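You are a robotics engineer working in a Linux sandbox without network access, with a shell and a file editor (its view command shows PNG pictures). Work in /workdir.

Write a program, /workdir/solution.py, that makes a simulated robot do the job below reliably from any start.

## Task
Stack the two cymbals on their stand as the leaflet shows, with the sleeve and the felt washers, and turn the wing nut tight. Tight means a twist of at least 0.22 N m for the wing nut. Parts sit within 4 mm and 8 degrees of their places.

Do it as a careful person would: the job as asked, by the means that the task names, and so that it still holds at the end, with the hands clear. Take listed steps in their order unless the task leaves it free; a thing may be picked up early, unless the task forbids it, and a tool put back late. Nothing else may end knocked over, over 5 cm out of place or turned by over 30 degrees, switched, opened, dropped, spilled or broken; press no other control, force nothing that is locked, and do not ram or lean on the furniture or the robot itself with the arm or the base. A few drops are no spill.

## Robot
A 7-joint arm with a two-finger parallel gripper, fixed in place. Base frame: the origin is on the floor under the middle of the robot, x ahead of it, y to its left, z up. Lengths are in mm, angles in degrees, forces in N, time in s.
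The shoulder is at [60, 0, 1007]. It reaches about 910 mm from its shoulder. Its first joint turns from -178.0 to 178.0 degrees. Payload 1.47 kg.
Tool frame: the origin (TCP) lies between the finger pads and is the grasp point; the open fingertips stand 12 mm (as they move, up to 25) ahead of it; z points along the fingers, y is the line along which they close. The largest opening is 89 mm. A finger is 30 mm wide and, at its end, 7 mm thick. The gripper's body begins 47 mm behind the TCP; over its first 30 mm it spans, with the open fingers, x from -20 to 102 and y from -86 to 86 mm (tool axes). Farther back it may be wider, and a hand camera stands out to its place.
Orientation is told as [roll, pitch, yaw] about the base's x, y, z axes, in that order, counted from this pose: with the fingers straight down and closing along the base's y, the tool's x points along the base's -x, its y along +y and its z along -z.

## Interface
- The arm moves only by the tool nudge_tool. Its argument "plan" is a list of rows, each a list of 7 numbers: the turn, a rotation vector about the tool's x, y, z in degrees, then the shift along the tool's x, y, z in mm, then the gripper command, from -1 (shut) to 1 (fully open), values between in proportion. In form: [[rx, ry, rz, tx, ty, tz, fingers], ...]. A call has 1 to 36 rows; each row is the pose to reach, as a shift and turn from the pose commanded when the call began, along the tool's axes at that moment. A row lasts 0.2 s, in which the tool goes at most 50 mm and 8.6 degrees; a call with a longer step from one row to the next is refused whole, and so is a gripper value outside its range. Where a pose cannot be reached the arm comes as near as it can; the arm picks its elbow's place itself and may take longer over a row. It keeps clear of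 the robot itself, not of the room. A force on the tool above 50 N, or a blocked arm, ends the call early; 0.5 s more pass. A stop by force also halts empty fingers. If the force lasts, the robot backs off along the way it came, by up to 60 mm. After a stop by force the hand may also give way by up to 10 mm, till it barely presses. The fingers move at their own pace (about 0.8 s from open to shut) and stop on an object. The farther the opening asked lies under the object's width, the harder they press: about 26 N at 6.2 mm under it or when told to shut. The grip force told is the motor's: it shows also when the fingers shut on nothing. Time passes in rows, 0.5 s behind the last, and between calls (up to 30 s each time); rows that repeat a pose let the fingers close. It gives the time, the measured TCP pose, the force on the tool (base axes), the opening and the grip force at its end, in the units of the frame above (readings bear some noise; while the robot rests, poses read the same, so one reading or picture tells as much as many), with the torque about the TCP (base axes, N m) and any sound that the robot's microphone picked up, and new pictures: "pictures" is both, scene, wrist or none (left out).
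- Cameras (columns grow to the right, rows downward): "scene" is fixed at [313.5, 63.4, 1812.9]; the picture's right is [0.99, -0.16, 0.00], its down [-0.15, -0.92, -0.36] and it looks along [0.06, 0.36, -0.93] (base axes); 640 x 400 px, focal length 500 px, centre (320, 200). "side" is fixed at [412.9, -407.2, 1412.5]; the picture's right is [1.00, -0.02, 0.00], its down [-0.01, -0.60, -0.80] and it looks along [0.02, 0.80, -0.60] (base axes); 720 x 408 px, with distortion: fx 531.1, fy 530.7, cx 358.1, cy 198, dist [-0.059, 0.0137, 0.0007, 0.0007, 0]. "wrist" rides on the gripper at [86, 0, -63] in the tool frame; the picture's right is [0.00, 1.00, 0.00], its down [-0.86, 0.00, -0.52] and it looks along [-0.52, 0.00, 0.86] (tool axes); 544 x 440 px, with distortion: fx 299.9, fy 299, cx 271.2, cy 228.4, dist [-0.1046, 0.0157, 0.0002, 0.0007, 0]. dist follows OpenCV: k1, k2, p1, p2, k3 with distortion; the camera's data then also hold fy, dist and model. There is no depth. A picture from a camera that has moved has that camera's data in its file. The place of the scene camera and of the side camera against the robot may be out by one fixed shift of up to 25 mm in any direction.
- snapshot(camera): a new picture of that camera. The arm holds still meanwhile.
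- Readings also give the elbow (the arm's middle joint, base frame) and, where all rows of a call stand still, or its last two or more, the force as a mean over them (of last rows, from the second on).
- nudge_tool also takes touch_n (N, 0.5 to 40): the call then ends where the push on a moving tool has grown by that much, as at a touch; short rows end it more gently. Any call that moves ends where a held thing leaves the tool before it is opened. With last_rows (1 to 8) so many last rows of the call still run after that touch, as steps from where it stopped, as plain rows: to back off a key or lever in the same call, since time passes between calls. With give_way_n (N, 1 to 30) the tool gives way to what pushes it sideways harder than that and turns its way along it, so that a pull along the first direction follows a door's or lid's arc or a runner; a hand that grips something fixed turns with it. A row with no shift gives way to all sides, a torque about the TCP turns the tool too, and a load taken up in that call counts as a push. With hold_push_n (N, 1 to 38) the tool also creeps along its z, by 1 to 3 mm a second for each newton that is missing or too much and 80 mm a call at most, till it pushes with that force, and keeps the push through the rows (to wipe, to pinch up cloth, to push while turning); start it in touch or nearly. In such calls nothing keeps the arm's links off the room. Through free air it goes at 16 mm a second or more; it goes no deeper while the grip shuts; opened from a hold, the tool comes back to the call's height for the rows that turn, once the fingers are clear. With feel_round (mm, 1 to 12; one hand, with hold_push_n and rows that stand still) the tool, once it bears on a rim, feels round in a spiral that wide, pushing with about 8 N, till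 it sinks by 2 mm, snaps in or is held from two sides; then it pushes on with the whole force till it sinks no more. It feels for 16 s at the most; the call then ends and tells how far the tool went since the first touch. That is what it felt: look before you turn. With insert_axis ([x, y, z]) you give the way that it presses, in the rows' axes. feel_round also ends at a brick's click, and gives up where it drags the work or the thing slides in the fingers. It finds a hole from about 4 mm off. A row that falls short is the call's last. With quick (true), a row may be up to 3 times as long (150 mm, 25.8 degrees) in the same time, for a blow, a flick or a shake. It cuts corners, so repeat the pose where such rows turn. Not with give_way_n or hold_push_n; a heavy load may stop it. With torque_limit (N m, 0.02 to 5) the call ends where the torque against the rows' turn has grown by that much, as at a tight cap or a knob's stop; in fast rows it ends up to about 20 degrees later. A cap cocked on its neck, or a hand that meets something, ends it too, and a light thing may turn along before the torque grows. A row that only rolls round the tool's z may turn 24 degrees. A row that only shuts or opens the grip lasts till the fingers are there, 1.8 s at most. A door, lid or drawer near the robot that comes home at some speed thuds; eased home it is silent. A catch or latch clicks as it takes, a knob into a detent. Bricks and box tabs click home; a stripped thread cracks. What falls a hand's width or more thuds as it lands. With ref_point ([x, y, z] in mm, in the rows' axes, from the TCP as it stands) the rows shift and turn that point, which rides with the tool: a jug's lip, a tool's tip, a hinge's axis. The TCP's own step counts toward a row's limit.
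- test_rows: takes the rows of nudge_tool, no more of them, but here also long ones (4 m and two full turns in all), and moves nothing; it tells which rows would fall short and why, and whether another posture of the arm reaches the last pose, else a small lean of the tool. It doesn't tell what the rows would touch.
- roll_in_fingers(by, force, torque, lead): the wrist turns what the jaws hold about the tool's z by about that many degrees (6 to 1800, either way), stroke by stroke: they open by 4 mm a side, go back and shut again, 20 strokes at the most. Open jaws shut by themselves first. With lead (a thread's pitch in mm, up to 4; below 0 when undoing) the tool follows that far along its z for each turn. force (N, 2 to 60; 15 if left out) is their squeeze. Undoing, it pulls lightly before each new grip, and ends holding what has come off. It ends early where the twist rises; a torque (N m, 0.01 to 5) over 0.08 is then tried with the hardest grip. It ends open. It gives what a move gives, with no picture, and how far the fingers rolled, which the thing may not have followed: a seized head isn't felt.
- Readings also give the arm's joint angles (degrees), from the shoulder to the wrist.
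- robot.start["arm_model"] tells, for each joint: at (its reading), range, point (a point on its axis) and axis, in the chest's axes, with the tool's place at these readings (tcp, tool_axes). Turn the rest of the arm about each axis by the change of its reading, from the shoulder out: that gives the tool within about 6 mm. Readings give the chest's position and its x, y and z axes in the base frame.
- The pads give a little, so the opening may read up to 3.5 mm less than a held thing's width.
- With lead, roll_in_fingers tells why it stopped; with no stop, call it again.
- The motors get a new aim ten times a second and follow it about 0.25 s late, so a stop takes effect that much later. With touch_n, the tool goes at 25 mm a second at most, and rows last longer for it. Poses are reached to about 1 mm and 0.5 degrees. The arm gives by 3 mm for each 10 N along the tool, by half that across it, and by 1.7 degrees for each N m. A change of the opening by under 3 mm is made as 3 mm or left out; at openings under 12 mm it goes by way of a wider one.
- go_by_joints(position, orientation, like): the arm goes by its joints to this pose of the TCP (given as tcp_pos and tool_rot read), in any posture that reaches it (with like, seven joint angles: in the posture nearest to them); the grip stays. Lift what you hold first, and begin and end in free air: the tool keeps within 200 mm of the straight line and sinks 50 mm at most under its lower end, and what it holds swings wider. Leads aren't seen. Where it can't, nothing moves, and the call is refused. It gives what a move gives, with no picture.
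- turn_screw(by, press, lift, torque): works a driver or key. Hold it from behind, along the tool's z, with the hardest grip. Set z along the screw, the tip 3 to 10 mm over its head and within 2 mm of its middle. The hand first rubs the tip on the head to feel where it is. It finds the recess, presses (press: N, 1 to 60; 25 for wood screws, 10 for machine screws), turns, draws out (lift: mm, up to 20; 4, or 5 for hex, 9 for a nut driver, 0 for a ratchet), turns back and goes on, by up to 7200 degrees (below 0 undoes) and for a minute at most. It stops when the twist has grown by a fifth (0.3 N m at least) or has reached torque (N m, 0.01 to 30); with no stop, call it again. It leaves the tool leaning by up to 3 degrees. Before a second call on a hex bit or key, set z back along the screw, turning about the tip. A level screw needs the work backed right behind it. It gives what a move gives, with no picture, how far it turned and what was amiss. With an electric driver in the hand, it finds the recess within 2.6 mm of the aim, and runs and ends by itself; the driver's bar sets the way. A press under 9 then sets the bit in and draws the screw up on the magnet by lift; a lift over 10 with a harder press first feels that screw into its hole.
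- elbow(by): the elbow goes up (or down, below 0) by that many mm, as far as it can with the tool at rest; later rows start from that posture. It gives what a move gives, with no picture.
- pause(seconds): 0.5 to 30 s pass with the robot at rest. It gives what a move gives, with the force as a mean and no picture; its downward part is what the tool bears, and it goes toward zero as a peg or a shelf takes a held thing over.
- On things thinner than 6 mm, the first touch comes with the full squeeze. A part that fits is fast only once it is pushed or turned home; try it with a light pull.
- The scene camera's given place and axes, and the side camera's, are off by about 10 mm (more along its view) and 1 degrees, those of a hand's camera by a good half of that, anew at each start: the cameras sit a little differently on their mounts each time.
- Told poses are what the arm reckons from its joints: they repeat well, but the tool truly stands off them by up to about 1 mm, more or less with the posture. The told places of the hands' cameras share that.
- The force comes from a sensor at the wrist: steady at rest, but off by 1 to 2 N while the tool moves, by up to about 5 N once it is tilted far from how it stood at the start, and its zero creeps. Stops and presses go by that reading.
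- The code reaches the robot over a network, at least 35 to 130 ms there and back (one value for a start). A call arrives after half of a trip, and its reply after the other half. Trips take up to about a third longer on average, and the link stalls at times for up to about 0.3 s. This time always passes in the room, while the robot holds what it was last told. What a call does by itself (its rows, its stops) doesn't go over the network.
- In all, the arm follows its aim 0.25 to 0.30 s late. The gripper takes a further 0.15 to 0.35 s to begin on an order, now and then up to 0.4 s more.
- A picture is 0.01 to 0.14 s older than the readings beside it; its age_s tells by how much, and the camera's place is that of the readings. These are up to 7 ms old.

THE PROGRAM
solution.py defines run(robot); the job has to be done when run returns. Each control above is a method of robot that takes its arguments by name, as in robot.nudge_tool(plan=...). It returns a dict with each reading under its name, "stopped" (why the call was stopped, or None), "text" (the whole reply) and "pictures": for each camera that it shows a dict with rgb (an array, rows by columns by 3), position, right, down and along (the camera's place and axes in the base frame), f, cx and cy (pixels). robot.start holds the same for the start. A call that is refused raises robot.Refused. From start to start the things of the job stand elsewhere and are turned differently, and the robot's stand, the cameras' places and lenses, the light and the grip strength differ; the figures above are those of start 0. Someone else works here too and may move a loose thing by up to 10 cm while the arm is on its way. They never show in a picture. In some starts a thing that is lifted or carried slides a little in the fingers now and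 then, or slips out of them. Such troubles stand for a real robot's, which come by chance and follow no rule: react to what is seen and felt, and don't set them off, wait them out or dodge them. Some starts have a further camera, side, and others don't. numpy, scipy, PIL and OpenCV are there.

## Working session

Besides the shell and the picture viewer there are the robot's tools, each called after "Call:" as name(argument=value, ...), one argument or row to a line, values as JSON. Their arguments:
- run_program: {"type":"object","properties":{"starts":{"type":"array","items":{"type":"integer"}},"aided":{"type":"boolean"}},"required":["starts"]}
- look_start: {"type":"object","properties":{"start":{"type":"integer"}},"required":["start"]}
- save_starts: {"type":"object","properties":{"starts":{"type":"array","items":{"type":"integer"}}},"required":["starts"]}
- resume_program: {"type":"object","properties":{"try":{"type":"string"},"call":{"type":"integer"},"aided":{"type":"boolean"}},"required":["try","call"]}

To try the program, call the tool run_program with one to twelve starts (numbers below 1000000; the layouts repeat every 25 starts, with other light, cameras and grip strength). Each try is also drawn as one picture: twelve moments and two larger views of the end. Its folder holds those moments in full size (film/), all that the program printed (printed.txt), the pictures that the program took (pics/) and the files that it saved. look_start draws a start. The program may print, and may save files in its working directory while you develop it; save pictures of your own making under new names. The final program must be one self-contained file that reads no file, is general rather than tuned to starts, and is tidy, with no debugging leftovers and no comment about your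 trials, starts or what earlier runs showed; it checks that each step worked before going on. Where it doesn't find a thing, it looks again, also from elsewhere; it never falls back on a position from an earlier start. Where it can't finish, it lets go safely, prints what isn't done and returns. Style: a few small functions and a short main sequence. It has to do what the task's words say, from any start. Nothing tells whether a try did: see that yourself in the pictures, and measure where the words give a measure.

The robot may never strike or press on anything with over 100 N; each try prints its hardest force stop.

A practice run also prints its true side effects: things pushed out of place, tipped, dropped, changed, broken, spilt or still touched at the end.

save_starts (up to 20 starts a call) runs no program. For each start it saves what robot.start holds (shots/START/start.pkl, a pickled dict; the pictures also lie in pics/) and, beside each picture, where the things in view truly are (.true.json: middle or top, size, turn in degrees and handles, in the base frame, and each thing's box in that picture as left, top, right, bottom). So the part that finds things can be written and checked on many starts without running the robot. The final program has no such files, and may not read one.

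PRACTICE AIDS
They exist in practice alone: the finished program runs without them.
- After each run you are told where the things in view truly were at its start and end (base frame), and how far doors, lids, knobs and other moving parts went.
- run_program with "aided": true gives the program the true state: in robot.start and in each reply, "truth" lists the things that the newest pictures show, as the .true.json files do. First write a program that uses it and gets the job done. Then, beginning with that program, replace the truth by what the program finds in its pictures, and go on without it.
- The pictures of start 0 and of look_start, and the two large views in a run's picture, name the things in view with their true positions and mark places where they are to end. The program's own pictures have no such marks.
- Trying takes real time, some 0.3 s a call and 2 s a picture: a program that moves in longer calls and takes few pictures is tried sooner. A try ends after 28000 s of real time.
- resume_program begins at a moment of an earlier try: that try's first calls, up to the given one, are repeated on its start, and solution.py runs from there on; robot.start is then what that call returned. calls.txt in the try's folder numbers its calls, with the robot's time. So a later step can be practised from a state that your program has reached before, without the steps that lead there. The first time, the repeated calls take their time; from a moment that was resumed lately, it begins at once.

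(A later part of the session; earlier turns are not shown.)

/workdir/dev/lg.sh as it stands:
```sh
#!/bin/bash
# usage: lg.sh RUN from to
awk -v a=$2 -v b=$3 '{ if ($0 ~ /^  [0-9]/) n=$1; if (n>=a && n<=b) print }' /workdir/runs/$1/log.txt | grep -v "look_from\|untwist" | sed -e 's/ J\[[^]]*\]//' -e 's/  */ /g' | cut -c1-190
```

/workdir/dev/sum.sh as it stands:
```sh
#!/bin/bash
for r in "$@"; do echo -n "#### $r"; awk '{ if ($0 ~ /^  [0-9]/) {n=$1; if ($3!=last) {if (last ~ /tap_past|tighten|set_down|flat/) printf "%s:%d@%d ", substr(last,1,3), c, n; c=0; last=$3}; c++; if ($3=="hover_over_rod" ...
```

```bash
cd /workdir; cat src/c_vision.py src/d_arm.py
```

```text
# Seeing

FAINT = .015 ** 2       # energy of an edge that counts half
CELL = 3
GRID = np.moveaxis(np.mgrid[-250:1100:CELL, -450:950:CELL, 0:1], 0, -1)[:, :, 0].astype(float)


def sample(image, uv):
    out = cv2.remap(image, uv.astype('f4').reshape(len(uv), -1, 2), None, cv2.INTER_LINEAR)
    return out.reshape(uv.shape[:-1] + image.shape[2:])


def across(field, uv, normals):
    """The part of an edge field that runs across the normals."""
    x, y = np.moveaxis(normals, -1, 0)
    edge = sample(field, uv)
    return edge[..., 0] * (x * x - y * y) + edge[..., 1] * 2 * x * y


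class View:
    """A wrist picture as an edge field. All views share mount, the correction to the camera's told pose."""

    def __init__(self, picture, tool, width, mount):
        self.picture, self.mount, self.blurred = picture, mount, {}
        self.rgb = cv2.GaussianBlur(picture['rgb'].astype('f4'), (0, 0), .8)
        root = np.sqrt(self.rgb / np.median(self.rgb))
        gx, gy = cv2.Sobel(root, -1, 1, 0) / 8, cv2.Sobel(root, -1, 0, 1) / 8
        self.free = np.zeros(root.shape[:2], 'u1')
        self.free[3:-30, 3:-3] = 1
        for side in (-1, 1):
            hull = cv2.convexHull(self.pixels(tool(finger(width, side))).astype('i4'))
            cv2.polylines(cv2.fillConvexPoly(self.free, hull, 0), [hull], True, 0, 10)
        self.edge = np.dstack([(gx * gx - gy * gy).mean(2), (2 * gx * gy).mean(2)]) * self.free[..., None]
        self.even = self.edge / (norm(self.edge, axis=2, keepdims=True) + FAINT)

    def camera(self, change=0):
        told = Pose(np.array(self.picture['position']), np.array([self.picture[k] for k in ('right', 'down', 'along')]).T)
        mount = self.mount + change
        return told @ Pose(mount[3:], turn(mount[:3]))

    def pixels(self, points, change=0):
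        q, lens = self.camera(change).inverse()(points), self.picture
        x, y = np.moveaxis(q[..., :2] / np.maximum(q[..., 2:], 1), -1, 0)
        k1, k2, p1, p2, k3 = lens['dist']
        r = np.minimum(x * x + y * y, 2)
        k = 1 + r * (k1 + r * (k2 + r * k3)) + 2 * (p1 * y + p2 * x)
        return np.stack([(x * k + p2 * r) * lens['f'] + lens['cx'], (y * k + p1 * r) * lens['fy'] + lens['cy']], -1)

    def shows(self, points):
        return sample(self.free, self.pixels(points)) > 0

    def outline(self, shape, pose):
        """The visible edge points of a shape: in space, in the picture, and their normals there."""
        points, along = shape.edges(pose.inverse()(self.camera().p))
        uv, ahead = self.pixels(pose(np.array([points, points + along])))
        normals = (ahead - uv) @ [[0, 1], [-1, 0]]
        keep = sample(self.free, uv) > 0
        return pose(points[keep]), uv[keep], normals[keep] / (norm(normals[keep], axis=1, keepdims=True) + 1e-9)

    def support(self, uv, normals, blur):
        if blur not in self.blurred:
            self.blurred[blur] = cv2.GaussianBlur(self.even, (0, 0), blur)
        return across(self.blurred[blur], uv, normals).sum(-1) if uv.size else 0

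    def offsets(self, uv, normals, span):
        """How far along each normal the best edge lies, and its weight."""
        t = np.arange(-span - 1, span + 1.1, .5)
        e = np.sqrt(np.maximum(across(self.edge, uv[:, None] + t[:, None] * normals[:, None], normals[:, None]), 0))
        t, a, b, c = t[2:-2], e[:, :-4], e[:, 2:-2], e[:, 4:]
        peak = b * (b >= e[:, 1:-3]) * (b >= e[:, 3:-1]) * np.exp(-(t / span) ** 2)
        k = np.arange(len(e)), peak.argmax(1)
        fine = np.clip((c[k] - a[k]) / (4 * b[k] - 2 * a[k] - 2 * c[k] + 1e-9), -.5, .5)
        return t[k[1]] + fine, peak[k] ** 2 / (peak[k] ** 2 + FAINT)


def score(shape, views, pose):
    """The share of a shape's edges that the pictures bear out."""
    outlines = [view.outline(shape, pose)[1:] for view in views]
    return sum(v.support(*o, .6) for v, o in zip(views, outlines)) / (sum(len(o[0]) for o in outlines) + 20)


def fit(shape, views, pose, slack=(30,) * 6, spans=(5, 4, 3, 3, 2, 2, 2, 2), axes=np.eye(3), tune=False):
    """Pulls a pose onto the edges. slack is the likely turn and shift about axes; tune fits the mount too."""
    stiff = 1 / np.r_[slack, np.repeat([1, 10], 3 * tune)].clip(1e-3) ** 2
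    total = np.r_[np.zeros(6), views[0].mount[:6 * tune]]
    for span in spans:
        H, g = np.diag(stiff), -stiff * total
        for view in views:
            points, uv, normals = view.outline(shape, pose)
            if len(points):
                offset, weight = view.offsets(uv, normals, span)
                weight /= 1 + (4 * offset / span) ** 2
                moves = [np.radians(np.cross(a, points - pose.p)) for a in axes.T] + list(axes.T)
                moved = [*view.pixels(np.array([points + .1 * m for m in moves]))]
                moved += [view.pixels(points, .1 * e) for e in np.eye(6 * tune)]
                J = 10 * ((moved - uv) * normals).sum(2)
                H, g = H + J * weight @ J.T, g + J * weight @ offset
        step = np.linalg.solve(H, g)
        total += step
        pose = Pose(pose.p + axes @ step[3:6], turn(axes @ step[:3]) @ pose.R)
        views[0].mount[:6 * tune] += step[6:]
    return pose


def match(shape, views, poses, span, step, tries=3, blur=2, **options):
    """Slides each pose over a level square, fits the likeliest and gives the best with its score."""
    shifts = np.mgrid[-span:span + .1:step, -span:span + .1:step, 0:1].reshape(3, -1).T
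    found = []
    for pose in poses:
        total, count = np.zeros(len(shifts)), 20
        for view in views:
            points, _, normals = view.outline(shape, pose)
            k = len(points) // 60 + 1
            total += k * view.support(view.pixels(points[::k] + shifts[:, None]), normals[::k], blur)
            count += len(points)
        found.append((total.max() / count, pose.shifted(shifts[total.argmax()])))
    fits = [fit(shape, views, pose, **options) for _, pose in sorted(found, key=lambda f: -f[0])[:tries]]
    return max(((score(shape, views, pose), pose) for pose in fits), key=lambda f: f[0])


def colour_fits(part, views, pose):
    ring = pose(lathe((50, -10) if part.rim else (13, 9)))
    seen = np.vstack([sample(v.rgb, v.pixels(ring))[v.shows(ring)] / np.median(v.rgb[..., 1]) for v in views])
    r, g, b = np.median(seen, 0) if len(seen) else (1, 1, 1)
    return dict(red=r > 1.7 * g and g < 1.6 * b, black=r < 1.5 * g and g < .75, brass=r > 1.4 * b, steel=True)[part.colour]


def recognise(part, views, poses, span, step, **options):
    """Like match, but the score also takes in the colour, and that a felt may pass for the sleeve."""
    sure, pose = match(part.shape, views, poses, span, step, **options)
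    if part is SLEEVE:
        sure -= 3 * max(0, score(FELT['shape'], views, fit(FELT['shape'], views, pose)) - sure)
    return sure * colour_fits(part, views, pose), pose


def mosaic(views, z):
    """The plane at height z, blended over the views: colour, edge strength and cornerness."""
    total, weight, plane = 0, 1e-6, GRID + UP * z
    for view in views:
        strength = norm(view.even, axis=2)
        corner = cv2.GaussianBlur(strength, (0, 0), 7) - norm(cv2.GaussianBlur(view.even, (0, 0), 7), axis=2)
        w = view.shows(plane)[..., None] / (1 + (norm(plane - view.camera().p, axis=2, keepdims=True) / 400) ** 6)
        total = total + w * sample(np.dstack([view.rgb, norm(view.edge, axis=2) ** .5, corner]), view.pixels(plane))
        weight = weight + w
    total /= weight
    return total[..., :3], total[..., 3], total[..., 4]


def cells(points):
    return np.rint((points - GRID[0, 0])[:, :2] / CELL).clip(0, np.subtract(GRID.shape[:2], 1)).astype('i4')


def grown(mask, by):
    """A mask of the grid widened by so many mm, or narrowed if below 0."""
    if by < 0:
        return ndimage.distance_transform_edt(mask) * CELL > -by
    return ndimage.distance_transform_edt(~mask) * CELL <= by


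def dark_disc(colour):
    """The place that looks most like the stand's foot: dark within, and light all round."""
    light = np.log(colour[..., 1] + 1).astype('f4')
    light[colour[..., 1] < 1] = np.median(light[light > 1])
    r = CELL * np.hypot(*np.mgrid[-40:41, -40:41])
    inner, outer = (cv2.filter2D(light, -1, (k / k.sum()).astype('f4')) for k in ((r > 40) & (r < 70), (r > 92) & (r < 115)))
    reach = apart(GRID, SHOULDER)
    return GRID.reshape(-1, 3)[np.argmax((outer - inner) * (reach > 390) * (reach < 800))]


def surfaces(colour, edges, stand):
    """Masks of the bare table, of the boards and of the whole table top."""
    ring = abs(apart(GRID, stand) - 115) < 15
    tone = np.log(colour + 1) - np.median(np.log(colour[ring] + 1), 0)
    plain = (np.ptp(tone, axis=2) < .12) & (abs(tone[..., 1] + .15) < .45) & (edges < .02)
    label = ndimage.label(grown(plain, -5))[0]
    bare = grown(np.isin(label, label[grown(plain, -45)]), 5) & plain
    top = cv2.fillConvexPoly(np.zeros(bare.shape, 'u1'), cv2.convexHull(cv2.findNonZero(bare.astype('u1'))), 1) > 0
    wood = ndimage.binary_fill_holes(top & (tone[..., 0] - tone[..., 2] > .3))
    return bare, grown(grown(wood, -65), 95) & wood, top


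# Moving

class Arm:
    def __init__(self, robot):
        self.robot, self.width, self.mount = robot, OPEN, np.zeros(6)
        self.read(robot.start)

    def read(self, reply):
        self.reply, self.gap = reply, reply['gripper_width']
        R = Rotation.from_euler('xyz', reply['tool_rot'], degrees=True).as_matrix()
        self.pose = Pose(np.array(reply['tcp_pos']), R @ FINGERS_DOWN)

    def move(self, *poses, width=None, step=45, spin=8.3, **options):
        """Goes through the poses, with one opening or one for each; tells whether it arrived."""
        way = []
        widths = np.broadcast_to(self.width if width is None else width, len(poses))
        for a, b, w in zip((self.pose, *poses), poses, widths):
            way += [(pose, min(w, OPEN)) for pose in between(a, b, step, spin)]
        self.width = way[-1][1]
        for rows in (way[i:i + 36] for i in range(0, len(way), 36)):
            steps = [(self.pose.inverse() @ pose, w) for pose, w in rows]
            self.read(self.robot.nudge_tool(plan=[[*vector_of(t.R), *t.p, 2 * w / OPEN - 1] for t, w in steps], **options))
            if self.reply['stopped'] or norm(self.pose.p - rows[-1][0].p) > 8:
                return False
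        return norm(vector_of(self.pose.R.T @ poses[-1].R)) < 4

    def go(self, *poses, **options):
        if not self.move(*poses, **options):
            raise Setback(f"the arm did not arrive ({self.reply['stopped'] or 'out of reach'})")

    def feel(self, *poses, force=3, **options):
        """A slow move that ends at a touch; gives the way left."""
        self.move(*poses, step=3, touch_n=force, **options)
        return norm(self.pose.p - poses[-1].p)

    def grip(self, width):
        self.go(self.pose, self.pose, width=width)

    def holds(self):
        return self.gap > self.width + 1.2

    def overhead(self, tool):
        """The pose over this one in which the hand clears everything, drawn in as far as reach asks."""
        tool = tool.shifted(UP * max(0, 1010 - tool.p[2]))
        while stretch(tool) > 620:
            tool = tool.shifted(-5 * heading(bearing(tool.p)))
        return tool

    def untwist(self, a):
        home = Pose(polar(a, 480, 1060), down(a))
        angles = Rotation.from_matrix(home.R @ FINGERS_DOWN).as_euler('xyz', degrees=True)
        self.read(self.robot.go_by_joints(position=home.p.tolist(), orientation=angles.tolist(), like=[a, 0, 0, 90, 0, 90, 0]))

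    def travel(self, goal, width=None):
        """Up, across and down to goal; an empty hand straightens the elbow on the way."""
        joints = self.reply['joint angles']
        if not self.holds() and max(abs(joints[2]), abs(joints[4])) > 30:
            self.go(self.overhead(self.pose))
            self.untwist(bearing(goal.p))
        self.go(self.overhead(self.pose), self.overhead(goal), goal, width=[self.width] + 2 * [width or self.width])

    def look(self):
        return View(self.robot.snapshot(camera='wrist')['pictures']['wrist'], self.pose, self.gap, self.mount)

    def look_from(self, poses):
        self.travel(poses[0], OPEN)
        views = [self.look()]
        for pose in poses[1:]:
            self.go(pose)
            views.append(self.look())
        return views


def hover(point, yaw, distance, lean=0, side=0):
    """The tool pointing at a point from above, leaning outward as far as reach asks."""
    for lean in range(lean, 60, 3):
        tool = Pose(point, turn(side * heading(bearing(point))) @ down(bearing(point), yaw, lean)).back(distance)
        if stretch(tool) < 630:
            return tool
    raise Setback('a thing is out of reach')


def overview(bearings, r):
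    """Tool poses from which the camera looks straight down on the table."""
    return [Pose(polar(a, r, 1150), down(a, 0, 31)) @ Pose(np.array([-86, 0, 63])) for a in bearings]
```

```bash
cd /workdir; cat src/e_job.py
```

```text
# What is where

class Scene:
    """What is known of the table: the stand's foot, the parts on it and those that still lie about."""

    def __init__(self, arm):
        self.arm, self.stand, self.done, self.stack = arm, None, [], STAND
        self.places, self.posts, self.doubts, self.misses, self.surveys = {}, {}, [], [], 0
        self.bare = self.open = self.ground = None

    def find_stand(self):
        """Finds the stand and calibrates the camera on it, until all views agree."""
        for attempt in range(6):
            views = self.arm.look_from(overview((70, 40, 10), 580 - 60 * (attempt % 2)))
            foot = dark_disc(mosaic(views, 750)[0]) + UP * 740
            top = foot + UP * ROD_TOP
            looks = (0, 90, 30, 0), (45, 70, 10, 25), (70, 50), (140, 50), (0, 50), (-140, 50), (-70, 50), (-45, 70, 10, -25)
            views = self.arm.look_from([hover(top, *look) for look in looks])
            self.arm.mount[:] = 0
            pose = fit(FOOT, views, Pose(foot), (0, 0, 0, 30, 30, 10), (30, 20, 15, 10, 6, 4, 3), tune=True)
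            pose = fit(STAND, views, pose, (0, 0, 0, 30, 30, 10), (4, 3, 2, 2, 2), tune=True)
            singly = [fit(STAND, [view], pose, (0, 0, 0, 30, 30, 0)) for view in views]
            if all(score(FOOT, [view], one) > .55 and apart(one.p, pose.p) < 1.5 for view, one in zip(views, singly)):
                self.stand = pose.p
                return
            self.arm.mount[:] = 0
        raise Setback('the stand was not found')

    def follow_stand(self, view):
        """Checks the stand's place in a picture; tells whether it had moved."""
        slack = 0, 0, 0, 30, 30, 0
        sure, pose = match(self.stack, [view], [Pose(self.stand)], 4, 2, slack=slack)
        if sure < .35:
            sure, pose = match(self.stack, [view], [Pose(self.stand)], 120, 3, slack=slack)
        if sure < .35:
            return False
        shift = apart(pose.p, self.stand)
        if shift > 8:
            self.stand = pose.p
        return shift > 8

    def survey(self):
        """Maps the table and makes a best guess for each part that is not on the stand yet."""
        shift, r = ((0, 580), (8, 660), (-8, 500))[self.surveys % 3]
        self.surveys += 1
        views, table = self.arm.look_from(overview(np.arange(90, -11, -25) + shift, r)), self.stand[2]
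        colour, edges, corner = mosaic(views, table + BOARD)
        if self.bare is None:
            self.bare, boards, top = surfaces(colour, edges, self.stand)
            self.open = grown(grown(self.bare | boards, 45), -30)
            unknown = ndimage.distance_transform_edt(top & ~self.open & (apart(GRID, self.stand) > 130)) * CELL
            self.ground = table + BOARD * ndimage.gaussian_filter(boards * 1., 1) + 1.4 * unknown
        peaks = (corner == ndimage.maximum_filter(corner, 11)) & (corner > .2) & self.open & (apart(GRID, SHOULDER) < 890)
        spots, self.places = sorted(zip(corner[peaks], GRID[peaks]), key=lambda s: -s[0]), {}
        for part in sorted(STACK[len(self.done):], key=lambda part: not part.rim):
            guess = self.guess_cymbal(part, views) if part.rim else self.guess_small(part, views, spots)
            if guess is not None:
                self.places[part] = guess
                spots = [s for s in spots if apart(s[1], guess.p) > (part.rim[0] - 5 if part.rim else 30)]

    def guess_cymbal(self, part, views):
        tiles = [polar(a, r, 0) for r in (450, 590, 730, 870) for a in np.arange(-20, 110, 8000 / r)]
        poses = [pose.shifted(tile) for tile in tiles for pose in resting(part, self.stand[2])[:2]]
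        sure, pose = recognise(part, views, poses, 72, 4, blur=3)
        if sure > .4 and pose.p[2] > self.stand[2] + POST_TOP - 8:
            self.posts[part] = Pose(pose.p)
        return pose if sure > .4 else None

    def guess_small(self, part, views, spots):
        poses, best = resting(part, self.stand[2]), (.04, None)
        spots = [s for s in spots if apart(s[1], self.stand) > 45]
        for corner, spot in spots[:6 if part is NUT else 12]:
            near = [view for view in views if view.shows(spot + UP[None] * self.stand[2])[0]] or views
            sure, pose = recognise(part, near, [pose.shifted(spot) for pose in poses], 18, 3, blur=1.5, spans=(3, 2, 2))
            rank = sure * corner / 2 ** sum(p is part and apart(at, pose.p) < 25 for p, at in self.doubts)
            if rank > best[0] and all(apart(pose.p, other.p) > 30 for other in self.places.values()):
                best = rank, pose
        return best[1]

    def locate(self, part):
        """The pose of a part from close pictures, on the stand or where it lies."""
        if part not in self.places:
            self.survey()
        if part not in self.places:
            raise Setback(f'the {part.name} was not seen')
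        guess = self.places.pop(part).p
        if apart(guess, self.stand) < 10 and guess[2] > self.stand[2] + 90:
            guess, distance = self.stand + UP * 150, 80
            spins = resting(part, 0)[:24:2] if part is NUT else [Pose(UP, turn(12 * v)) for v in spiral(1, 2 * bool(part.rim))]
            poses = [Pose(self.stand + UP * z, s.R) for z in np.arange(min(part.seat, NUT_HOME), ROD_TOP + 3, 3) for s in spins]
        else:
            distance = 135 if part.rim or apart(guess, self.stand) < 190 else 110
            poses = [pose.shifted(guess * [1, 1, 0]) for pose in resting(part, self.stand[2])]
            guess = guess + UP * 10
        views = self.arm.look_from([hover(guess, yaw, distance) for yaw in (70, 0, -70)])
        sure, pose = recognise(part, views, poses, 24, 2, tries=12)
        if sure < (.28 if part is NUT else .45):
            self.doubts.append((part, guess))
            raise Setback(f'the {part.name} was not where it was expected')
        if pose.R[2, 2] > np.cos(np.radians(4)):
            pose = fit(part.shape, views, Pose(pose.p, aligned(pose.R, UP)), (0, 0, 30, 30, 30, 30), (2, 2, 2))
        self.places[part] = pose
        return pose

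    def seated(self, part, pose):
        low, high = (NUT_HOME - 4, ROD_TOP - 2) if part is NUT else (part.seat - 3.5, part.seat + 3.5)
        return apart(pose.p, self.stand) < 4 and low < pose.p[2] - self.stand[2] < high and angle(pose.R[:, 2], UP) < 7

    def add(self, part):
        self.done.append(part)
        self.misses = []
        self.places.pop(part)
        self.stack = Shape(*self.stack.pieces, *(piece + UP * part.seat for piece in part.shape.pieces))

    def heights(self, but):
        """A height map of everything but one part."""
        things = [(self.stack, Pose(self.stand))] + [(POST, pose) for pose in self.posts.values()]
        heights = self.ground
        for shape, pose in things + [(part.shape, pose) for part, pose in self.places.items() if part is not but]:
            for corners in map(pose, shape.pieces):
                hull = cv2.convexHull(cells(corners)[:, ::-1].copy())
                mask = cv2.polylines(cv2.fillConvexPoly(np.zeros(heights.shape, 'u1'), hull, 1), [hull], True, 1, 2)
                heights = np.maximum(heights, mask * corners[:, 2].max())
        return heights


def aligned(R, axis, own=UP):
    """R, turned the shortest way that brings its direction own onto axis."""
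    across = np.cross(R @ own, axis)
    return turn(across / (norm(across) + 1e-12) * angle(R @ own, axis)) @ R


def trouble(heights, tool, width):
    """A cost for a tool pose: nearness to things, to the end of the reach and to the wrist's ends."""
    wrist, reach = norm(twist(tool)), stretch(tool)
    if wrist > 150 or reach > 642:
        return np.inf
    points = tool(hand(width))
    room = (points[:, 2] - heights[tuple(cells(points).T)]).min()
    return 6 * max(0, 1.5 - room) + .5 * max(0, reach - 625) + .03 * wrist
```

```bash
cd /workdir; cat src/f_steps.py; cat dev/debug.py
```

```text
# Picking up and putting down

def grasps(part, pose, heights):
    """Ways to take a small part, best first: the tool's pose, the opening before, and the grip."""
    found, floor = [], pose(part.shape.corners)[:, 2].min()
    for grip in part.grips:
        for yaw, pitch, roll in product(grip.yaws, range(-130, 131, 10), (0, -10, 10, -20, 20) if part is NUT else (0,)):
            R = pose.R @ turn(UP * yaw) @ FINGERS_DOWN @ turn([0, pitch, 0]) @ turn([roll, 0, 0])
            if R[2, 2] > -.45:
                continue
            straight = grip is part.grips[0] and pitch == roll == 0
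            shift = 0 if straight else np.clip(30 * R[2, 0], -10, 10)
            width = grip.width + (9 if straight else 12)
            tool = Pose(pose(UP * grip.centre), R) @ Pose(np.array([shift, 0, grip.depth - tip(grip.width)]))
            low = min(tool(finger(w, side))[:, 2].min() for w in (width, grip.width) for side in (-1, 1))
            rise = max(0, floor + 1 - low) / -R[2, 2]
            if rise < grip.depth - 2:
                cost = trouble(heights, tool.back(rise), width) + 2 * rise + 20 * (not straight) + .2 * abs(pitch) + .4 * abs(roll)
                found.append((cost, tool.back(rise), width, grip))
    return [f[1:] for f in sorted(found, key=lambda f: f[0]) if f[0] < 120]


def pick_small(scene, part, pose):
    """Takes a small part, from another side where a finger meets something; gives its pose in the hand."""
    arm, ways = scene.arm, grasps(part, pose, scene.heights(part))
    for attempt in range(4):
        if not ways:
            break
        tool, width, grip = ways[0]
        if attempt == 0:
            arm.travel(tool.back(70), width)
        arm.go(tool.back(70), tool.back(40 if part is SLEEVE else 25), width=width)
        if arm.feel(tool, force=4) < 3:
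            arm.grip(grip.squeeze)
            if arm.holds() and abs(arm.gap - grip.width) < 9:
                hold = arm.pose.inverse() @ pose
                if arm.feel(arm.pose.back(25), force=8) < 3:
                    arm.go(tool.back(70))
                    return Pose(hold.p * [1, 0, 1], hold.R)
            arm.grip(width)
            arm.go(tool.back(70))
            break
        arm.go(tool.back(70))
        ways = [way for way in ways if abs(way[0].R[:, 1] @ tool.R[:, 1]) < .85]
    raise Setback(f'the fingers did not get the {part.name}')


def set_down(scene, part, hold):
    """Puts a small part on a free spot within easy reach, as nearly upright as the hand can."""
    arm, heights, table = scene.arm, scene.heights(part), scene.stand[2]
    room = np.minimum(ndimage.distance_transform_edt(scene.bare & (heights < table + 1)) * CELL, 55)
    worth = room - .3 * np.maximum(abs(apart(GRID, SHOULDER) - 520) - 60, 0)
    tilts, found = {0, 12, 25, *(tilt for tilt, _, _ in part.lies if tilt >= 90)}, []
    for _ in range(3):
        spot, loss = GRID.reshape(-1, 3)[worth.argmax()], 55 - worth.max()
        worth[apart(GRID, spot) < 80] = -99
        for yaw, tilt, sign in product(range(0, 360, 20), tilts, (1, -1)):
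            R = turn(UP * yaw) @ turn(sign * tilt * hold.R[1])
            pose = Pose(spot + UP * (table - (part.shape.corners @ R[2]).min()), R)
            found.append((trouble(heights, pose @ hold.inverse(), arm.gap + 10) + .6 * tilt + loss, pose))
    pose = min(found, key=lambda f: f[0])[1]
    tool = pose @ hold.inverse()
    arm.travel(tool.shifted(UP * 30))
    arm.feel(tool.shifted(-UP * 3))
    arm.grip(arm.gap + 14)
    arm.go(arm.pose.back(70))
    scene.places[part] = pose


def level(facing, pitch, side):
    """Fingers pointing along a heading and closing up and down, the camera to the right or to the left."""
    z, x = turn(pitch * heading(facing + 90)) @ heading(facing), heading(facing - 90 * side)
    return np.c_[x, np.cross(z, x), z]


def at_rim(part, pose, facing, side, lift, pitch, width):
    """The tool with its lower finger under a cymbal's rim, which it has raised by the angle lift."""
    (r, drop), R = part.rim, level(facing, pitch, side)
    frame = Pose(pose.p, aligned(np.eye(3), pose.R[:, 2])) @ Pose(14 * heading(facing) + UP, turn(lift * heading(facing + 90)))
    rim = frame(-(r + 14) * heading(facing) - (drop + 1) * UP)
    return Pose(rim, R) @ Pose(np.array([0, -side * width / 2, 28 - tip(width)]))


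FACINGS = 30, 45, 20, 60, -30, -45, -20, -60


def pick_cymbal(scene, part, pose):
    """Slips a finger under the rim, tips the cymbal on its post and pinches it; gives its pose in the hand."""
    arm, heights, ways = scene.arm, scene.heights(part), []
    for order, off in enumerate(FACINGS):
        facing, side = bearing(pose.p) + off, np.sign(off)
        scoop = [at_rim(part, pose, facing, side, 16 * k, 33 - 25 * k, 34 - 20 * k) for k in np.linspace(0, 1, 7)]
        entry = scoop[0] @ Pose(np.array([0, 5 * side, 0]))
        cost = trouble(heights, entry, 34) + trouble(heights, entry.back(25), 34) + trouble(heights, scoop[-1], 14)
        ways.append((cost + 2 * order + 30 * scene.misses.count(off), off, entry, scoop))
    _, off, entry, scoop = min(ways, key=lambda way: way[0])
    scene.misses.append(off)
    arm.travel(entry.back(50), 34)
    if arm.feel(entry, force=4) < 3:
        arm.go(*scoop, width=np.linspace(34, 14, 7))
        arm.go(at_rim(part, pose, bearing(pose.p) + off, np.sign(off), 16, 8, 2), width=0)
        arm.grip(0)
        if arm.holds():
            hold = at_rim(part, Pose(0 * UP), 0, np.sign(off), 0, -8, 2).inverse()
            arm.go(arm.pose.shifted(UP * 25), step=5)
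            return hold
    arm.go(entry.back(50), width=34)
    raise Setback(f'the fingers did not get the {part.name}')


# Putting on the rod

def over_rod(stand, hold, R, z, lean=0):
    """The tool that holds a part on the rod's axis at height z, upright but for a lean about the tool's x."""
    facing = np.degrees(np.arctan2(R[1, 2], R[0, 2]))
    R = aligned(R, turn(lean * heading(facing + 90)) @ UP, hold.R[:, 2])
    return Pose(stand + UP * z - R @ hold.p, R)


def lower(arm, tool, z, force=2.5):
    """Lowers the hand till it touches; tool is its pose for height 0. Gives the height reached."""
    arm.feel(tool.shifted(UP * z), force=force)
    return arm.pose.p[2] - tool.p[2]


def tap_past(arm, tool, top, offsets, depth):
    """Taps at the offsets until the held part sinks past an edge; gives tool with the offset that passed."""
    z = top
    for offset in offsets:
        tool_there = tool.shifted(offset)
        above = tool_there.shifted(UP * (max(z, top - 2) + 3.5))
        arm.move(arm.pose.shifted(UP * max(0, above.p[2] - arm.pose.p[2])), above, above, step=8, touch_n=6)
        z = lower(arm, tool_there, top - depth - 4)
        if not arm.holds():
            raise Setback('the part slipped out')
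        if z < top - depth:
            return tool_there


def centred(arm, tool):
    """Feels for the rod from both ends of two lines across the hole; gives tool with the rod in the middle."""
    z = UP * (arm.pose.p[2] - tool.p[2])
    for line in (tool.R[:, 0], np.cross(UP, tool.R[:, 0])):
        ends = []
        for sign in (1, -1):
            arm.move(tool.shifted(z), touch_n=6)
            arm.move(tool.shifted(z + sign * 7 * line), step=1.5, touch_n=2.2)
            ends.append((arm.pose.p - tool.p) @ line)
        tool = tool.shifted(np.mean(ends) * line)
        log('centred', np.round(ends, 1))
    arm.move(tool.shifted(z), tool.shifted(z), touch_n=6)
    return tool


def hover_over_rod(scene, part, hold):
    """Carries a part to the stand, wherever that is by then; gives the tool's pose for height 0."""
    arm, a, heights = scene.arm, bearing(scene.stand), scene.heights(part)
    ways = [down(a, 120 if part is NUT else 0)]
    if part.rim:
        side = np.sign(-hold.R[1, 2])
        ways = [level(a + side * off, 4, side) for off in (45, 30, 60, 20, 75)]
    tools = [over_rod(scene.stand, hold, R, 0, part.lean) for R in ways]
    tool = min(tools, key=lambda tool: round(trouble(heights, tool.shifted(UP * ROD_TOP), 14) / 8))
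    arm.travel(tool.shifted(UP * (ROD_TOP + 30)))
    return hover_over_rod(scene, part, hold) if scene.follow_stand(arm.look()) else tool


def thread_on(scene, part, hold):
    """Lowers a held part over the rod and the sleeve. It may have slid in the hand, so all is done by touch."""
    arm, tool = scene.arm, hover_over_rod(scene, part, hold)
    if part.rim:
        arm.go(tool.shifted(UP * (ROD_TOP + 12)))
        tool = tap_past(arm, tool, ROD_TOP, spiral(2.5, 6), 5)
    else:
        aside = tool.shifted(5 * tool.R[:, 1])
        arm.go(aside.shifted(UP * (ROD_TOP + 25)))
        slid = lower(arm, aside, ROD_TOP - 15) - ROD_TOP
        log('slid', round(slid, 1))
        if slid < -13:
            raise Setback('the rod was not felt')
        tool = tool.shifted(UP * slid)
        tool = tap_past(arm, tool, ROD_TOP, spiral(1, 1) + spiral(2.2 if part.soft else 1, 4), 2.5 if part is NUT else 5)
    if not tool:
        raise Setback(f'the {part.name} did not go over the rod')
    for _ in range(4 if part.rim else part.soft):
        tool = centred(arm, tool)
        if part.soft or (passed := tap_past(arm, tool, SLEEVE_TOP, spiral(.7, 1) + spiral(.9, 1)[1:], 4)):
            tool = tool if part.soft else passed
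            break
    for _ in range(4 if part is SLEEVE else part is not NUT):
        if lower(arm, tool, part.seat - 1, 2.5 if part.soft else 6) < part.seat + 2:
            break
        tool = Pose(np.r_[arm.pose.p[:2], tool.p[2]], tool.R)


def let_go(arm, part):
    if part.rim:
        arm.grip(14)
        arm.go(arm.pose.shifted(-45 * arm.pose.R[:, 2] * [1, 1, 0] - 6 * UP), step=4)
    else:
        arm.grip(62 if part is NUT else arm.gap + 16)
        arm.go(arm.pose.shifted(UP * 40))


def screw(arm, by, sink=0, centre=(0, 0, 0), **options):
    """Turns the hand clockwise about the upright through a point of the tool frame."""
    axis = Pose(arm.pose(np.array(centre)))
    start, parts = axis.inverse() @ arm.pose, np.linspace(0, 1, int(by // 8) + 2)[1:]
    return arm.move(*(Pose(axis.p - UP * sink * k, turn(-UP * by * k)) @ start for k in parts), **options)


def tighten(scene, pose):
    """Turns the nut down by half turns, and at last in small steps, until the twist is well over the mark."""
    arm, a = scene.arm, bearing(scene.stand)
    yaw = (np.degrees(np.arctan2(pose.R[1, 0], pose.R[0, 0])) - a + 50) % 180 - 50
    place = scene.stand + UP * (NUT_HOME + 5.5 + tip(21))
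    arm.travel(Pose(place + UP * 30, down(a, yaw)), 62)
    for _ in range(26):
        arm.go(Pose(place, down(a, yaw)), width=62)
        rest = arm.reply['moment'][2]
        arm.grip(0)
        if not 17 < arm.gap < 40:
            break
        screw(arm, 90 - twist(arm.pose)[2], .9, torque_limit=.15)
        while twist(arm.pose)[2] < 87:
            screw(arm, 3)
            if arm.reply['moment'][2] - rest > TIGHT:
                return let_go(arm, NUT)
        arm.grip(62)
        yaw = 90
    let_go(arm, NUT)
    raise Setback('the wing nut did not get tight')


TIGHT = .38


def put_on(scene, part):
    """One round of work on a part; tells whether it is seen to be in its place."""
    arm, pose = scene.arm, scene.locate(part)
    if scene.seated(part, pose):
        if part is NUT:
            tighten(scene, pose)
            return scene.locate(NUT).p[2] < scene.stand[2] + NUT_HOME + 3
        return True
    hold = (pick_cymbal if part.rim else pick_small)(scene, part, pose)
    if not part.rim and (hold.R[2, 2] > -.997 or abs(arm.gap - part.grips[0].width) > 9):
        set_down(scene, part, hold)
        return False
    del scene.places[part]
    thread_on(scene, part, hold)
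    if part is NUT:
        screw(arm, 230, 2, hold.p)
    let_go(arm, part)
    scene.places[part] = Pose(scene.stand + UP * part.seat)
    return False


def run(robot):
    arm = Arm(robot)
    scene = Scene(arm)
    arm.go(arm.overhead(arm.pose))
    arm.untwist(70)
    scene.find_stand()
    for part in STACK:
        for _ in range(12):
            try:
                if put_on(scene, part):
                    break
            except Setback as why:
                print(why)
                if arm.holds():
                    return
                arm.move(arm.pose.back(40), touch_n=10)
        else:
            print('not done', part.name)
            return
        scene.add(part)
    arm.travel(Pose(polar(bearing(scene.stand), 450, 1060), down(bearing(scene.stand))))


# ---- practice only ----
import pickle, time, sys
np.set_printoptions(precision=1, suppress=True, linewidth=200)
LOG = open('log.txt', 'w'); DBG = dict(n=0, part=None, arm=None, truth=[])
def log(*a): print(*a, file=LOG, flush=True)
TN = {'sleeve': ('cymbal sleeve', 22), 'red felt': ('red felt washer', 6), 'first black felt': ('black felt washer', 6), 'second black felt': ('black felt washer', 6),
      'wing nut': ('wing nut', 11.5), 'large cymbal': ('large cymbal', -9), 'small cymbal': ('small cymbal', -7.5)}
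def true_of(part, near):
    L = [t for t in DBG['truth'] if t['name'] == TN[part.name][0]]
    return min(L, key=lambda t: norm(t['centre'] - near)) if L else None
def versus(part, pose):
    t = true_of(part, pose.p)
    return '' if t is None else f"err {pose(UP * TN[part.name][1]) - t['centre']} tilt {angle(pose.R[:, 2], UP):.1f}/{t['tilt']}"
def short(s): return '' if not s else 'TOUCH' if 'changed by as much' in s else s[:90]
_read = Arm.read
def read(self, r):
    _read(self, r); DBG['arm'] = self; DBG['n'] += 1
    if r.get('truth'): DBG['truth'] = r['truth']
    f = sys._getframe(1)
    while f.f_code.co_name in ('move', 'go', 'feel', 'grip', 'read', 'travel', 'screw', 'wrapped', 'lower'): f = f.f_back
    t = true_of(DBG['part'], self.pose.p) if DBG['part'] else None
    extra = f"| {t['centre']} t{t['tilt']} hand {self.pose.inverse()(np.array(t['centre']))}" if t and self.width < 80 else ''
    log(f"  {DBG['n'] - 1} {r['time_s']:.0f}s {f.f_code.co_name} {self.pose.p} tw{twist(self.pose).round().astype(int)} F{r['contact_force']} M{r['moment'][2]} w{self.gap}/{r['grasp_force']} J{np.round(r['joint angles']).astype(int)[[2, 4, 5, 6]]} {short(r['stopped'])} {r.get('sound') or ''} {extra}")
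Arm.read = read
def look(self):
    r = self.robot.snapshot(camera='wrist'); DBG['n'] += 1
    if r.get('truth'): DBG['truth'] = r['truth']
    f = sys._getframe(1); f = f.f_back if f.f_code.co_name == 'look_from' else f
    r['reading'] = {k: v for k, v in self.reply.items() if k != 'pictures'}; r['mount'] = self.mount.copy()
    r['extra'] = dict(part=DBG['part'] and DBG['part'].name, hold=tuple(f.f_locals['hold']) if f.f_locals.get('hold') is not None else None, stand=DBG.get('scene') and DBG['scene'].stand)
    pickle.dump(r, open(f"{DBG['n'] - 1:03d}_{f.f_code.co_name}.pkl", 'wb'))
    return View(r['pictures']['wrist'], self.pose, self.gap, self.mount)
Arm.look = look
def wrap(owner, name, after=None, before=None):
    old = owner[name] if isinstance(owner, dict) else getattr(owner, name)
    def wrapped(*a, **k):
        if before: before(*a)
        try: out = old(*a, **k)
        except Setback as e: log('SETBACK in', name, e); raise
        if after:
            s = after(out, *a, **k)
            if s: log(s)
        return out
    if isinstance(owner, dict): owner[name] = wrapped
    else: setattr(owner, name, wrapped)
G = globals()
def _b(scene, part, *a): DBG['part'] = part; DBG['scene'] = scene; log('==', part.name)
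wrap(G, 'put_on', before=_b)
wrap(Scene, 'find_stand', lambda o, s: f'stand {s.stand} mount {s.arm.mount}')
wrap(Scene, 'follow_stand', lambda o, s, v: f'follow {o} {s.stand} score {score(s.stack, [v], Pose(s.stand)):.2f}')
wrap(Scene, 'survey', lambda o, s: 'survey ' + ' '.join(f'{p.name[:7]}{q.p.round()}' for p, q in s.places.items()))
wrap(Scene, 'locate', lambda o, s, p: f'located {p.name} {o.p} {versus(p, o)}')
wrap(G, 'recognise', lambda o, p, v, *a, **k: k.get('tries') and f'recognise {o[0]:.2f} {o[1].p} tilt {angle(o[1].R[:, 2], UP):.1f}')
```

```bash
cd /workdir; dev/sum.sh 022_start107 022_start119 022_start105 022_start109 022_start110 022_start116; for r in 107 109 110; do echo; echo == $r; grep -n "SETBACK in put_on" runs/022_start$r/log.txt | cut -c1-170; done
```

```text
#### 022_start107
sleeve: [ 0.7 -0.4 19.7] slid-1.0 tap:12@67 
red: [-0.3 -0.4 21.2] slid-1.1 tap:2@100 
large: [-0.1 3.4 97.1] tap:2@135 tap:4@148 
first: [ 18.2 -78. 256.1] !! SLIPOUT@171 [ 0.1 -0.3 21.8] slid-0.5 tap:2@201 
small: [ 0.4 2. 73.5] tap:2@238 tap:2@249 
second: [-0.3 -0.5 19.2] slid-1.3 tap:2@278 
wing: [ -9.5 23.8 260.9] !! SLIPOUT@308 !! SLIPOUT@332 
#### 022_start119
sleeve: [-0.6 -0.3 19.8] slid-0.6 tap:12@65 !! the sleeve was not where it was expected@72 !! the sleeve was not where it was expected@89 !! the sleeve was not where it was expected@108 !! the sleeve was not where it was expected@127 !! the sleeve was not seen@138 !! the sleeve was not seen@151 !! the sleeve was not where it was expected@170 !! the sleeve was not where it was expected@187 !! the sleeve was not where it was expected@204 !! the sleeve was not where it was expected@223 !! the sleeve was not seen@234 
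#### 022_start105
sleeve: set:5@54 [-1.4 0.2 22.2] slid1.0 tap:10@80 
red: [-0.1 0.5 21.2] slid-0.5 tap:2@107 
large: [-0.7 3.2 99.2] tap:2@142 tap:2@153 
first: [-0.1 -0.3 21. ] slid-0.6 tap:2@185 
small: [ 0.3 1.6 72.6] tap:2@220 tap:2@231 
second: [ 0.4 -0.3 19.2] slid-1.8 tap:2@260 
wing: [ 0.2 0.5 18.7] slid0.3 tap:2@296 tig:60@365 
#### 022_start109
sleeve: [-1.5 -0.2 22. ] slid0.0 tap:2@57 
red: set:4@82 !! the fingers did not get the red felt@93 !! the red felt was not where it was expected@99 [ 0.2 0.1 22.7] slid0.2 tap:2@132 
large: [-0.2 3.2 97.7] tap:2@169 tap:2@180 
first: [ 1.2 -0.3 20.9] slid-0.8 tap:2@209 
small: [ 0.8 1.2 72.3] tap:2@246 tap:2@257 
second: [ 0.2 0.3 20.1] slid-0.1 tap:2@286 
wing: set:4@323 [-1.3 0.2 18.1] slid-0.2 tap:10@351 !! the arm did not arrive (out of reach)@379 tig:18@380 tig:42@429 
#### 022_start110
sleeve: set:4@53 [-1.5 0.5 22.6] slid0.1 tap:14@83 
red: !! the fingers did not get the red felt@103 !! the red felt was not where it was expected@109 !! the red felt was not seen@120 [-1.9 0.5 21.4] slid-0.5 tap:2@153 
large: [ 0.3 3.3 96.8] tap:2@188 tap:2@199 
first: [-0.7 0.4 21.2] slid-0.8 tap:2@228 
small: [ 0.5 1.6 72.5] tap:2@263 tap:2@274 
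second: [-0.7 0.3 20.5] slid-1.1 tap:2@303 
wing: [-1.1 -0.2 15.9] slid-1.3 tap:10@347 !! the arm did not arrive (out of reach)@373 tig:18@374 !! the arm did not arrive (out of reach)@398 tig:18@399 !! the arm did not arrive (out of reach)@423 tig:18@424 !! the arm did not arrive (out of reach)@444 tig:14@445 tig:9@461 
#### 022_start116
sleeve: [-0.5 -1.1 21.5] slid1.1 tap:2@57 !! the sleeve was not where it was expected@64 !! the sleeve was not where it was expected@81 !! the sleeve was not where it was expected@100 !! the sleeve was not where it was expected@119 !! the sleeve was not where it was expected@138 !! the sleeve was not where it was expected@157 !! the sleeve was not where it was expected@174 !! the sleeve was not where it was expected@191 !! the sleeve was not where it was expected@210 !! the sleeve was not where it was expected@229 !! the sleeve was not seen@240 

== 107
165:SETBACK in put_on the arm did not arrive (stopped in row 10: the held thing left the tool; the commanded pose is now the measured one)
307:SETBACK in put_on the arm did not arrive (stopped in row 12: the held thing left the tool; the commanded pose is now the measured one)
328:SETBACK in put_on the arm did not arrive (stopped in row 9: the held thing left the tool; the commanded pose is now the measured one)

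== 109
82:SETBACK in put_on the fingers did not get the red felt
90:SETBACK in put_on the red felt was not where it was expected
380:SETBACK in put_on the arm did not arrive (out of reach)

== 110
92:SETBACK in put_on the fingers did not get the red felt
100:SETBACK in put_on the red felt was not where it was expected
110:SETBACK in put_on the red felt was not seen
373:SETBACK in put_on the arm did not arrive (out of reach)
399:SETBACK in put_on the arm did not arrive (out of reach)
425:SETBACK in put_on the arm did not arrive (out of reach)
447:SETBACK in put_on the arm did not arrive (out of reach)
```

```bash
cd /workdir; dev/lg.sh 022_start107 295 335 | cut -c1-200; echo; dev/lg.sh 022_start110 360 402 | cut -c1-150
```

```text
recognise 0.51 [564.6 99.9 749.5] tilt 0.8
located wing nut [564.5 99.8 749.5] err [0.5 0.8 0. ] tilt 0.0/0
 302 518s pick_small [565.1 99.5 847.3] tw[ 0 0 47] F[-0.1, -0.2, -0.6] M0.01 w29.6/0.1 | [564.0, 99.0, 761.0] t0 hand [-0.4 0.3 86.3]
 303 519s pick_small [564.2 99.9 802.4] tw[ 0 0 47] F[0.0, -0.2, 0.1] M0.0 w29.6/0.0 | [564.0, 99.0, 761.0] t0 hand [ 0.4 1. 41.4]
 304 522s pick_small [564.3 99.9 776.8] tw[ 0 0 48] F[0.0, -0.4, -0.1] M0.02 w29.6/0.1 | [564.0, 99.0, 761.0] t0 hand [ 0.2 0.9 15.8]
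 305 523s pick_small [564.5 100. 778. ] tw[ 0 0 48] F[0.2, -0.1, 0.3] M0.0 w20.7/27.6 | [565.0, 100.0, 761.0] t0 hand [ 0.3 -0.3 17. ]
 306 526s pick_small [564.5 99.6 802. ] tw[ 0 0 48] F[-0.1, -0.1, -0.4] M0.0 w20.7/28.2 | [565.0, 99.0, 785.0] t0 hand [ 0.7 0.2 17. ]
 307 526s pick_small [564.3 99.8 847.8] tw[ 0 0 47] F[0.0, -0.3, -0.5] M0.0 w20.7/28.5 | [565.0, 100.0, 830.0] t1 hand [ 0.5 -0.5 17.8]
 308 530s hover_over_rod [ 555. 183.8 1009.9] tw[ 0 0 -4] F[-0.1, -0.4, 0.0] M0.01 w0.0/23.2 stopped in row 12: the held thing left the tool; the commanded pose is now the measured on | [557
SETBACK in put_on the arm did not arrive (stopped in row 12: the held thing left the tool; the commanded pose is now the measured one)
 309 532s run [ 554.7 183.7 1050. ] tw[ 0 0 -4] F[0.1, -0.5, -0.4] M0.0 w0.0/22.5 | [557.0, 158.0, 749.0] t129 hand [ -9.2 23.8 301. ]
== wing nut
survey wing nu[564. 153. 756.]
recognise 0.51 [564.1 152.6 758.2] tilt 130.1
located wing nut [564.1 152.6 758.2] err [1. 0.9 1.8] tilt 130.1/129
 326 561s pick_small [531. 189.7 832. ] tw[-19 26 67] F[0.4, 0.1, 0.3] M-0.02 w60.8/0.0 | [557.0, 158.0, 749.0] t129 hand [-6.7 1.4 92.3]
 327 562s pick_small [546.6 172.3 792. ] tw[-18 26 65] F[0.3, -0.4, 0.0] M0.0 w60.8/0.1 | [557.0, 158.0, 749.0] t129 hand [-6.2 1.6 46. ]
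 328 564s pick_small [553.5 162.8 770.6] tw[-18 26 63] F[0.7, -0.2, -0.4] M-0.03 w60.8/0.0 | [557.0, 158.0, 749.0] t129 hand [-5.8 0.4 21.6]
 329 566s pick_small [553.5 163.7 770.1] tw[-18 26 63] F[0.0, -0.1, -0.2] M0.01 w49.2/28.0 | [557.0, 158.0, 749.0] t129 hand [-5. 1. 21.5]
 330 569s pick_small [545. 172.8 791.9] tw[-18 26 65] F[0.8, -0.4, -0.4] M-0.03 w49.2/26.8 | [549.0, 168.0, 771.0] t129 hand [-5.1 0. 21.2]
 331 570s pick_small [530.5 189.8 831.9] tw[-19 26 67] F[0.5, -0.3, -0.2] M-0.01 w49.2/27.6 | [534.0, 185.0, 811.0] t129 hand [-5.4 0.4 21. ]
 332 573s set_down [ 539.1 190.2 1010. ] tw[-12 12 38] F[0.5, -0.4, 0.0] M0.0 w9.7/2.2 stopped in row 9: the held thing left the tool; the commanded pose is now the measured one | [431.0, 23
SETBACK in put_on the arm did not arrive (stopped in row 9: the held thing left the tool; the commanded pose is now the measured one)

 360 644s tighten [524.2 261. 923.7] tw[ 0 0 90] F[0.6, -0.5, 0.5] M-0.01 w62.4/0.1 | [525.0, 260.0, 913.0] t0 hand [ 1.3 -0.2 10.7]
 361 649s tighten [524.5 261.6 925.3] tw[ 0 0 -90] F[0.3, -0.3, 0.8] M0.0 w62.4/0.1 | [525.0, 260.0, 913.0] t0 hand [-1.6 -0.3 12.3]
 362 650s tighten [523.9 261.1 924.9] tw[ 0 0 -90] F[-1.9, -1.6, 1.2] M-0.01 w20.9/27.5 | [525.0, 260.0, 913.0] t0 hand [-1.5 0.5 11.9]
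 363 656s tighten [525.1 258.3 924.3] tw[ 0 0 90] F[0.4, -5.0, 1.3] M0.03 w20.9/28.1 | [525.0, 260.0, 913.0] t0 hand [-1.6 -0.7 11.3]
 364 658s tighten [525. 258.5 924.3] tw[ 0 0 90] F[0.4, -0.4, 0.4] M-0.01 w62.4/0.0 | [525.0, 260.0, 913.0] t0 hand [-1.3 -0.7 11.3]
 365 663s tighten [524.3 263.6 924.8] tw[ 0 0 -90] F[0.9, -0.7, 0.4] M-0.01 w62.4/0.0 | [525.0, 260.0, 913.0] t0 hand [-3.5 -1.2 11.8]
 366 665s tighten [522.8 262.8 924.9] tw[ 0 0 -90] F[-3.7, -3.1, 1.9] M-0.01 w20.9/27.3 | [525.0, 260.0, 913.0] t0 hand [-3.6 0.5 11.9]
 367 670s tighten [526.4 256.7 924.3] tw[-1 1 90] F[2.1, -9.5, 0.7] M0.03 w20.9/28.4 | [525.0, 260.0, 912.0] t0 hand [-3.7 -0.4 12.3]
 368 672s tighten [526.3 257. 924.4] tw[-1 1 90] F[0.4, -0.4, 0.3] M-0.01 w61.7/0.0 | [525.0, 260.0, 912.0] t0 hand [-3.4 -0.3 12.4]
 369 677s tighten [522.2 268.1 925. ] tw[ 0 0 -90] F[0.3, -0.7, 0.2] M0.0 w61.7/0.0 | [525.0, 260.0, 912.0] t0 hand [-8.5 -1.7 12.9]
 370 679s tighten [520.5 266.9 924.5] tw[ 0 0 -90] F[-4.4, -2.9, 1.9] M-0.04 w20.9/27.8 | [525.0, 260.0, 912.0] t0 hand [-8.3 0.5 12.4]
 371 686s tighten [526. 257.6 924.9] tw[-1 1 90] F[0.4, -14.2, 2.0] M0.06 w19.7/27.3 | [525.0, 261.0, 912.0] t0 hand [-3.7 -0.7 12.8]
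 372 689s tighten [526.4 256.9 924.6] tw[-1 1 90] F[0.1, -0.6, 0.8] M0.0 w61.9/0.0 | [525.0, 260.0, 911.0] t0 hand [-3.7 -0.2 13.5]
 373 694s tighten [520.4 272. 925. ] tw[ 0 1 -90] F[0.6, -0.4, 0.4] M0.0 w61.9/0.0 | [525.0, 260.0, 912.0] t0 hand [-12.9 -2.1 12.8]
SETBACK in put_on the arm did not arrive (out of reach)
 374 696s run [520.1 271.8 965.2] tw[ 0 1 -89] F[0.5, -0.6, 0.6] M0.0 w61.9/0.1 | [525.0, 260.0, 912.0] t0 hand [-13.6 -2. 53. ]
== wing nut
recognise 0.63 [524.3 261.1 900.3] tilt 0.3
located wing nut [524.3 261.1 900.3] err [-0.7 1.1 -0.2] tilt 0.0/0
 381 706s tighten [523.9 261.3 955.6] tw[ 0 0 30] F[0.3, -0.5, 0.6] M0.01 w61.9/0.0 | [525.0, 260.0, 912.0] t0 hand [ 1. 1.1 43.6]
 382 707s tighten [524.9 261. 925.2] tw[ 0 0 30] F[0.9, -0.5, 0.4] M0.01 w61.9/0.2 | [525.0, 260.0, 912.0] t0 hand [ 0.2 1. 13.2]
 383 709s tighten [524.5 259.8 924.2] tw[ 0 0 30] F[0.2, -3.2, 0.9] M-0.01 w20.9/27.8 | [525.0, 260.0, 912.0] t0 hand [ 0.6 -0.2 12.2]
 384 712s tighten [524.4 259.8 924. ] tw[ 0 0 90] F[0.0, -4.5, 0.8] M0.03 w20.9/27.9 | [525.0, 260.0, 911.0] t0 hand [ 0.1 -0.6 13. ]
 385 713s tighten [523.8 260.9 923.5] tw[ 0 0 90] F[0.2, -0.7, 0.6] M-0.02 w61.7/0.0 | [525.0, 260.0, 911.0] t0 hand [ 1.4 -0.5 12.5]
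 386 718s tighten [524.9 260.8 925.9] tw[ 0 0 -90] F[0.2, -0.8, 0.7] M0.0 w61.7/0.1 | [525.0, 260.0, 911.0] t0 hand [-0.8 -0.4 14.9]
 387 720s tighten [524.4 260.3 925.4] tw[ 0 0 -90] F[-2.3, -2.1, 1.4] M0.0 w20.9/28.1 | [525.0, 260.0, 911.0] t0 hand [-0.6 0.4 14.4]
 388 725s tighten [524.9 259.1 924.8] tw[ 0 0 90] F[-2.3, -5.1, 1.5] M0.04 w20.9/28.4 | [525.0, 260.0, 911.0] t0 hand [-0.7 -0.5 13.8]
 389 727s tighten [524.9 259.3 925. ] tw[ 0 0 90] F[0.4, -0.8, 0.9] M0.0 w62.4/0.1 | [525.0, 260.0, 911.0] t0 hand [-0.5 -0.4 14. ]
 390 732s tighten [524.5 263.2 925. ] tw[ 0 0 -90] F[0.0, -0.6, 0.6] M0.01 w62.4/0.0 | [525.0, 260.0, 911.0] t0 hand [-3. -1.1 14. ]
 391 734s tighten [523.2 262.5 925.1] tw[ 0 0 -90] F[-3.5, -2.5, 1.8] M-0.01 w20.9/27.7 | [525.0, 260.0, 911.0] t0 hand [-3. 0.4 14.1]
 392 739s tighten [525.7 257.4 924.3] tw[ 0 0 90] F[-1.6, -9.3, 2.2] M0.04 w20.9/27.8 | [525.0, 260.0, 910.0] t0 hand [-2.6 -0.5 14.3]
 393 742s tighten [525.6 257.6 924.3] tw[ 0 0 90] F[0.3, -0.6, 0.5] M-0.01 w62.4/0.1 | [525.0, 260.0, 910.0] t0 hand [-2.4 -0.5 14.3]
 394 747s tighten [522.8 266.8 924.7] tw[ 0 0 -90] F[0.0, -0.5, 0.5] M-0.02 w62.4/0.1 | [525.0, 260.0, 910.0] t0 hand [-7.1 -1.6 14.6]
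 395 749s tighten [521.4 265.4 924.4] tw[ 1 0 -90] F[-4.0, -3.1, 2.1] M-0.03 w20.9/28.0 | [525.0, 260.0, 910.0] t0 hand [-6.6 0.5 14.4]
 396 756s tighten [526.8 255.7 924.3] tw[ 0 1 90] F[0.0, -15.7, 4.6] M0.06 w20.9/27.5 | [524.0, 261.0, 910.0] t0 hand [-6.3 -0. 14.2]
 397 758s tighten [526.7 254.8 924.1] tw[-1 1 90] F[0.3, -0.6, 0.4] M-0.01 w61.7/0.0 | [524.0, 260.0, 910.0] t0 hand [-6.2 -0. 14. ]
 398 763s tighten [521.3 272.5 925.4] tw[ 0 1 -90] F[0.5, -0.6, 0.8] M0.0 w61.7/0.0 | [524.0, 260.0, 910.0] t0 hand [-12.4 -4.1 15.2]
SETBACK in put_on the arm did not arrive (out of reach)
 399 766s run [521. 272.4 965.9] tw[ 0 1 -90] F[0.5, -0.7, 0.5] M0.0 w61.7/0.0 | [524.0, 260.0, 910.0] t0 hand [-13. -4.1 55.7]
== wing nut
```

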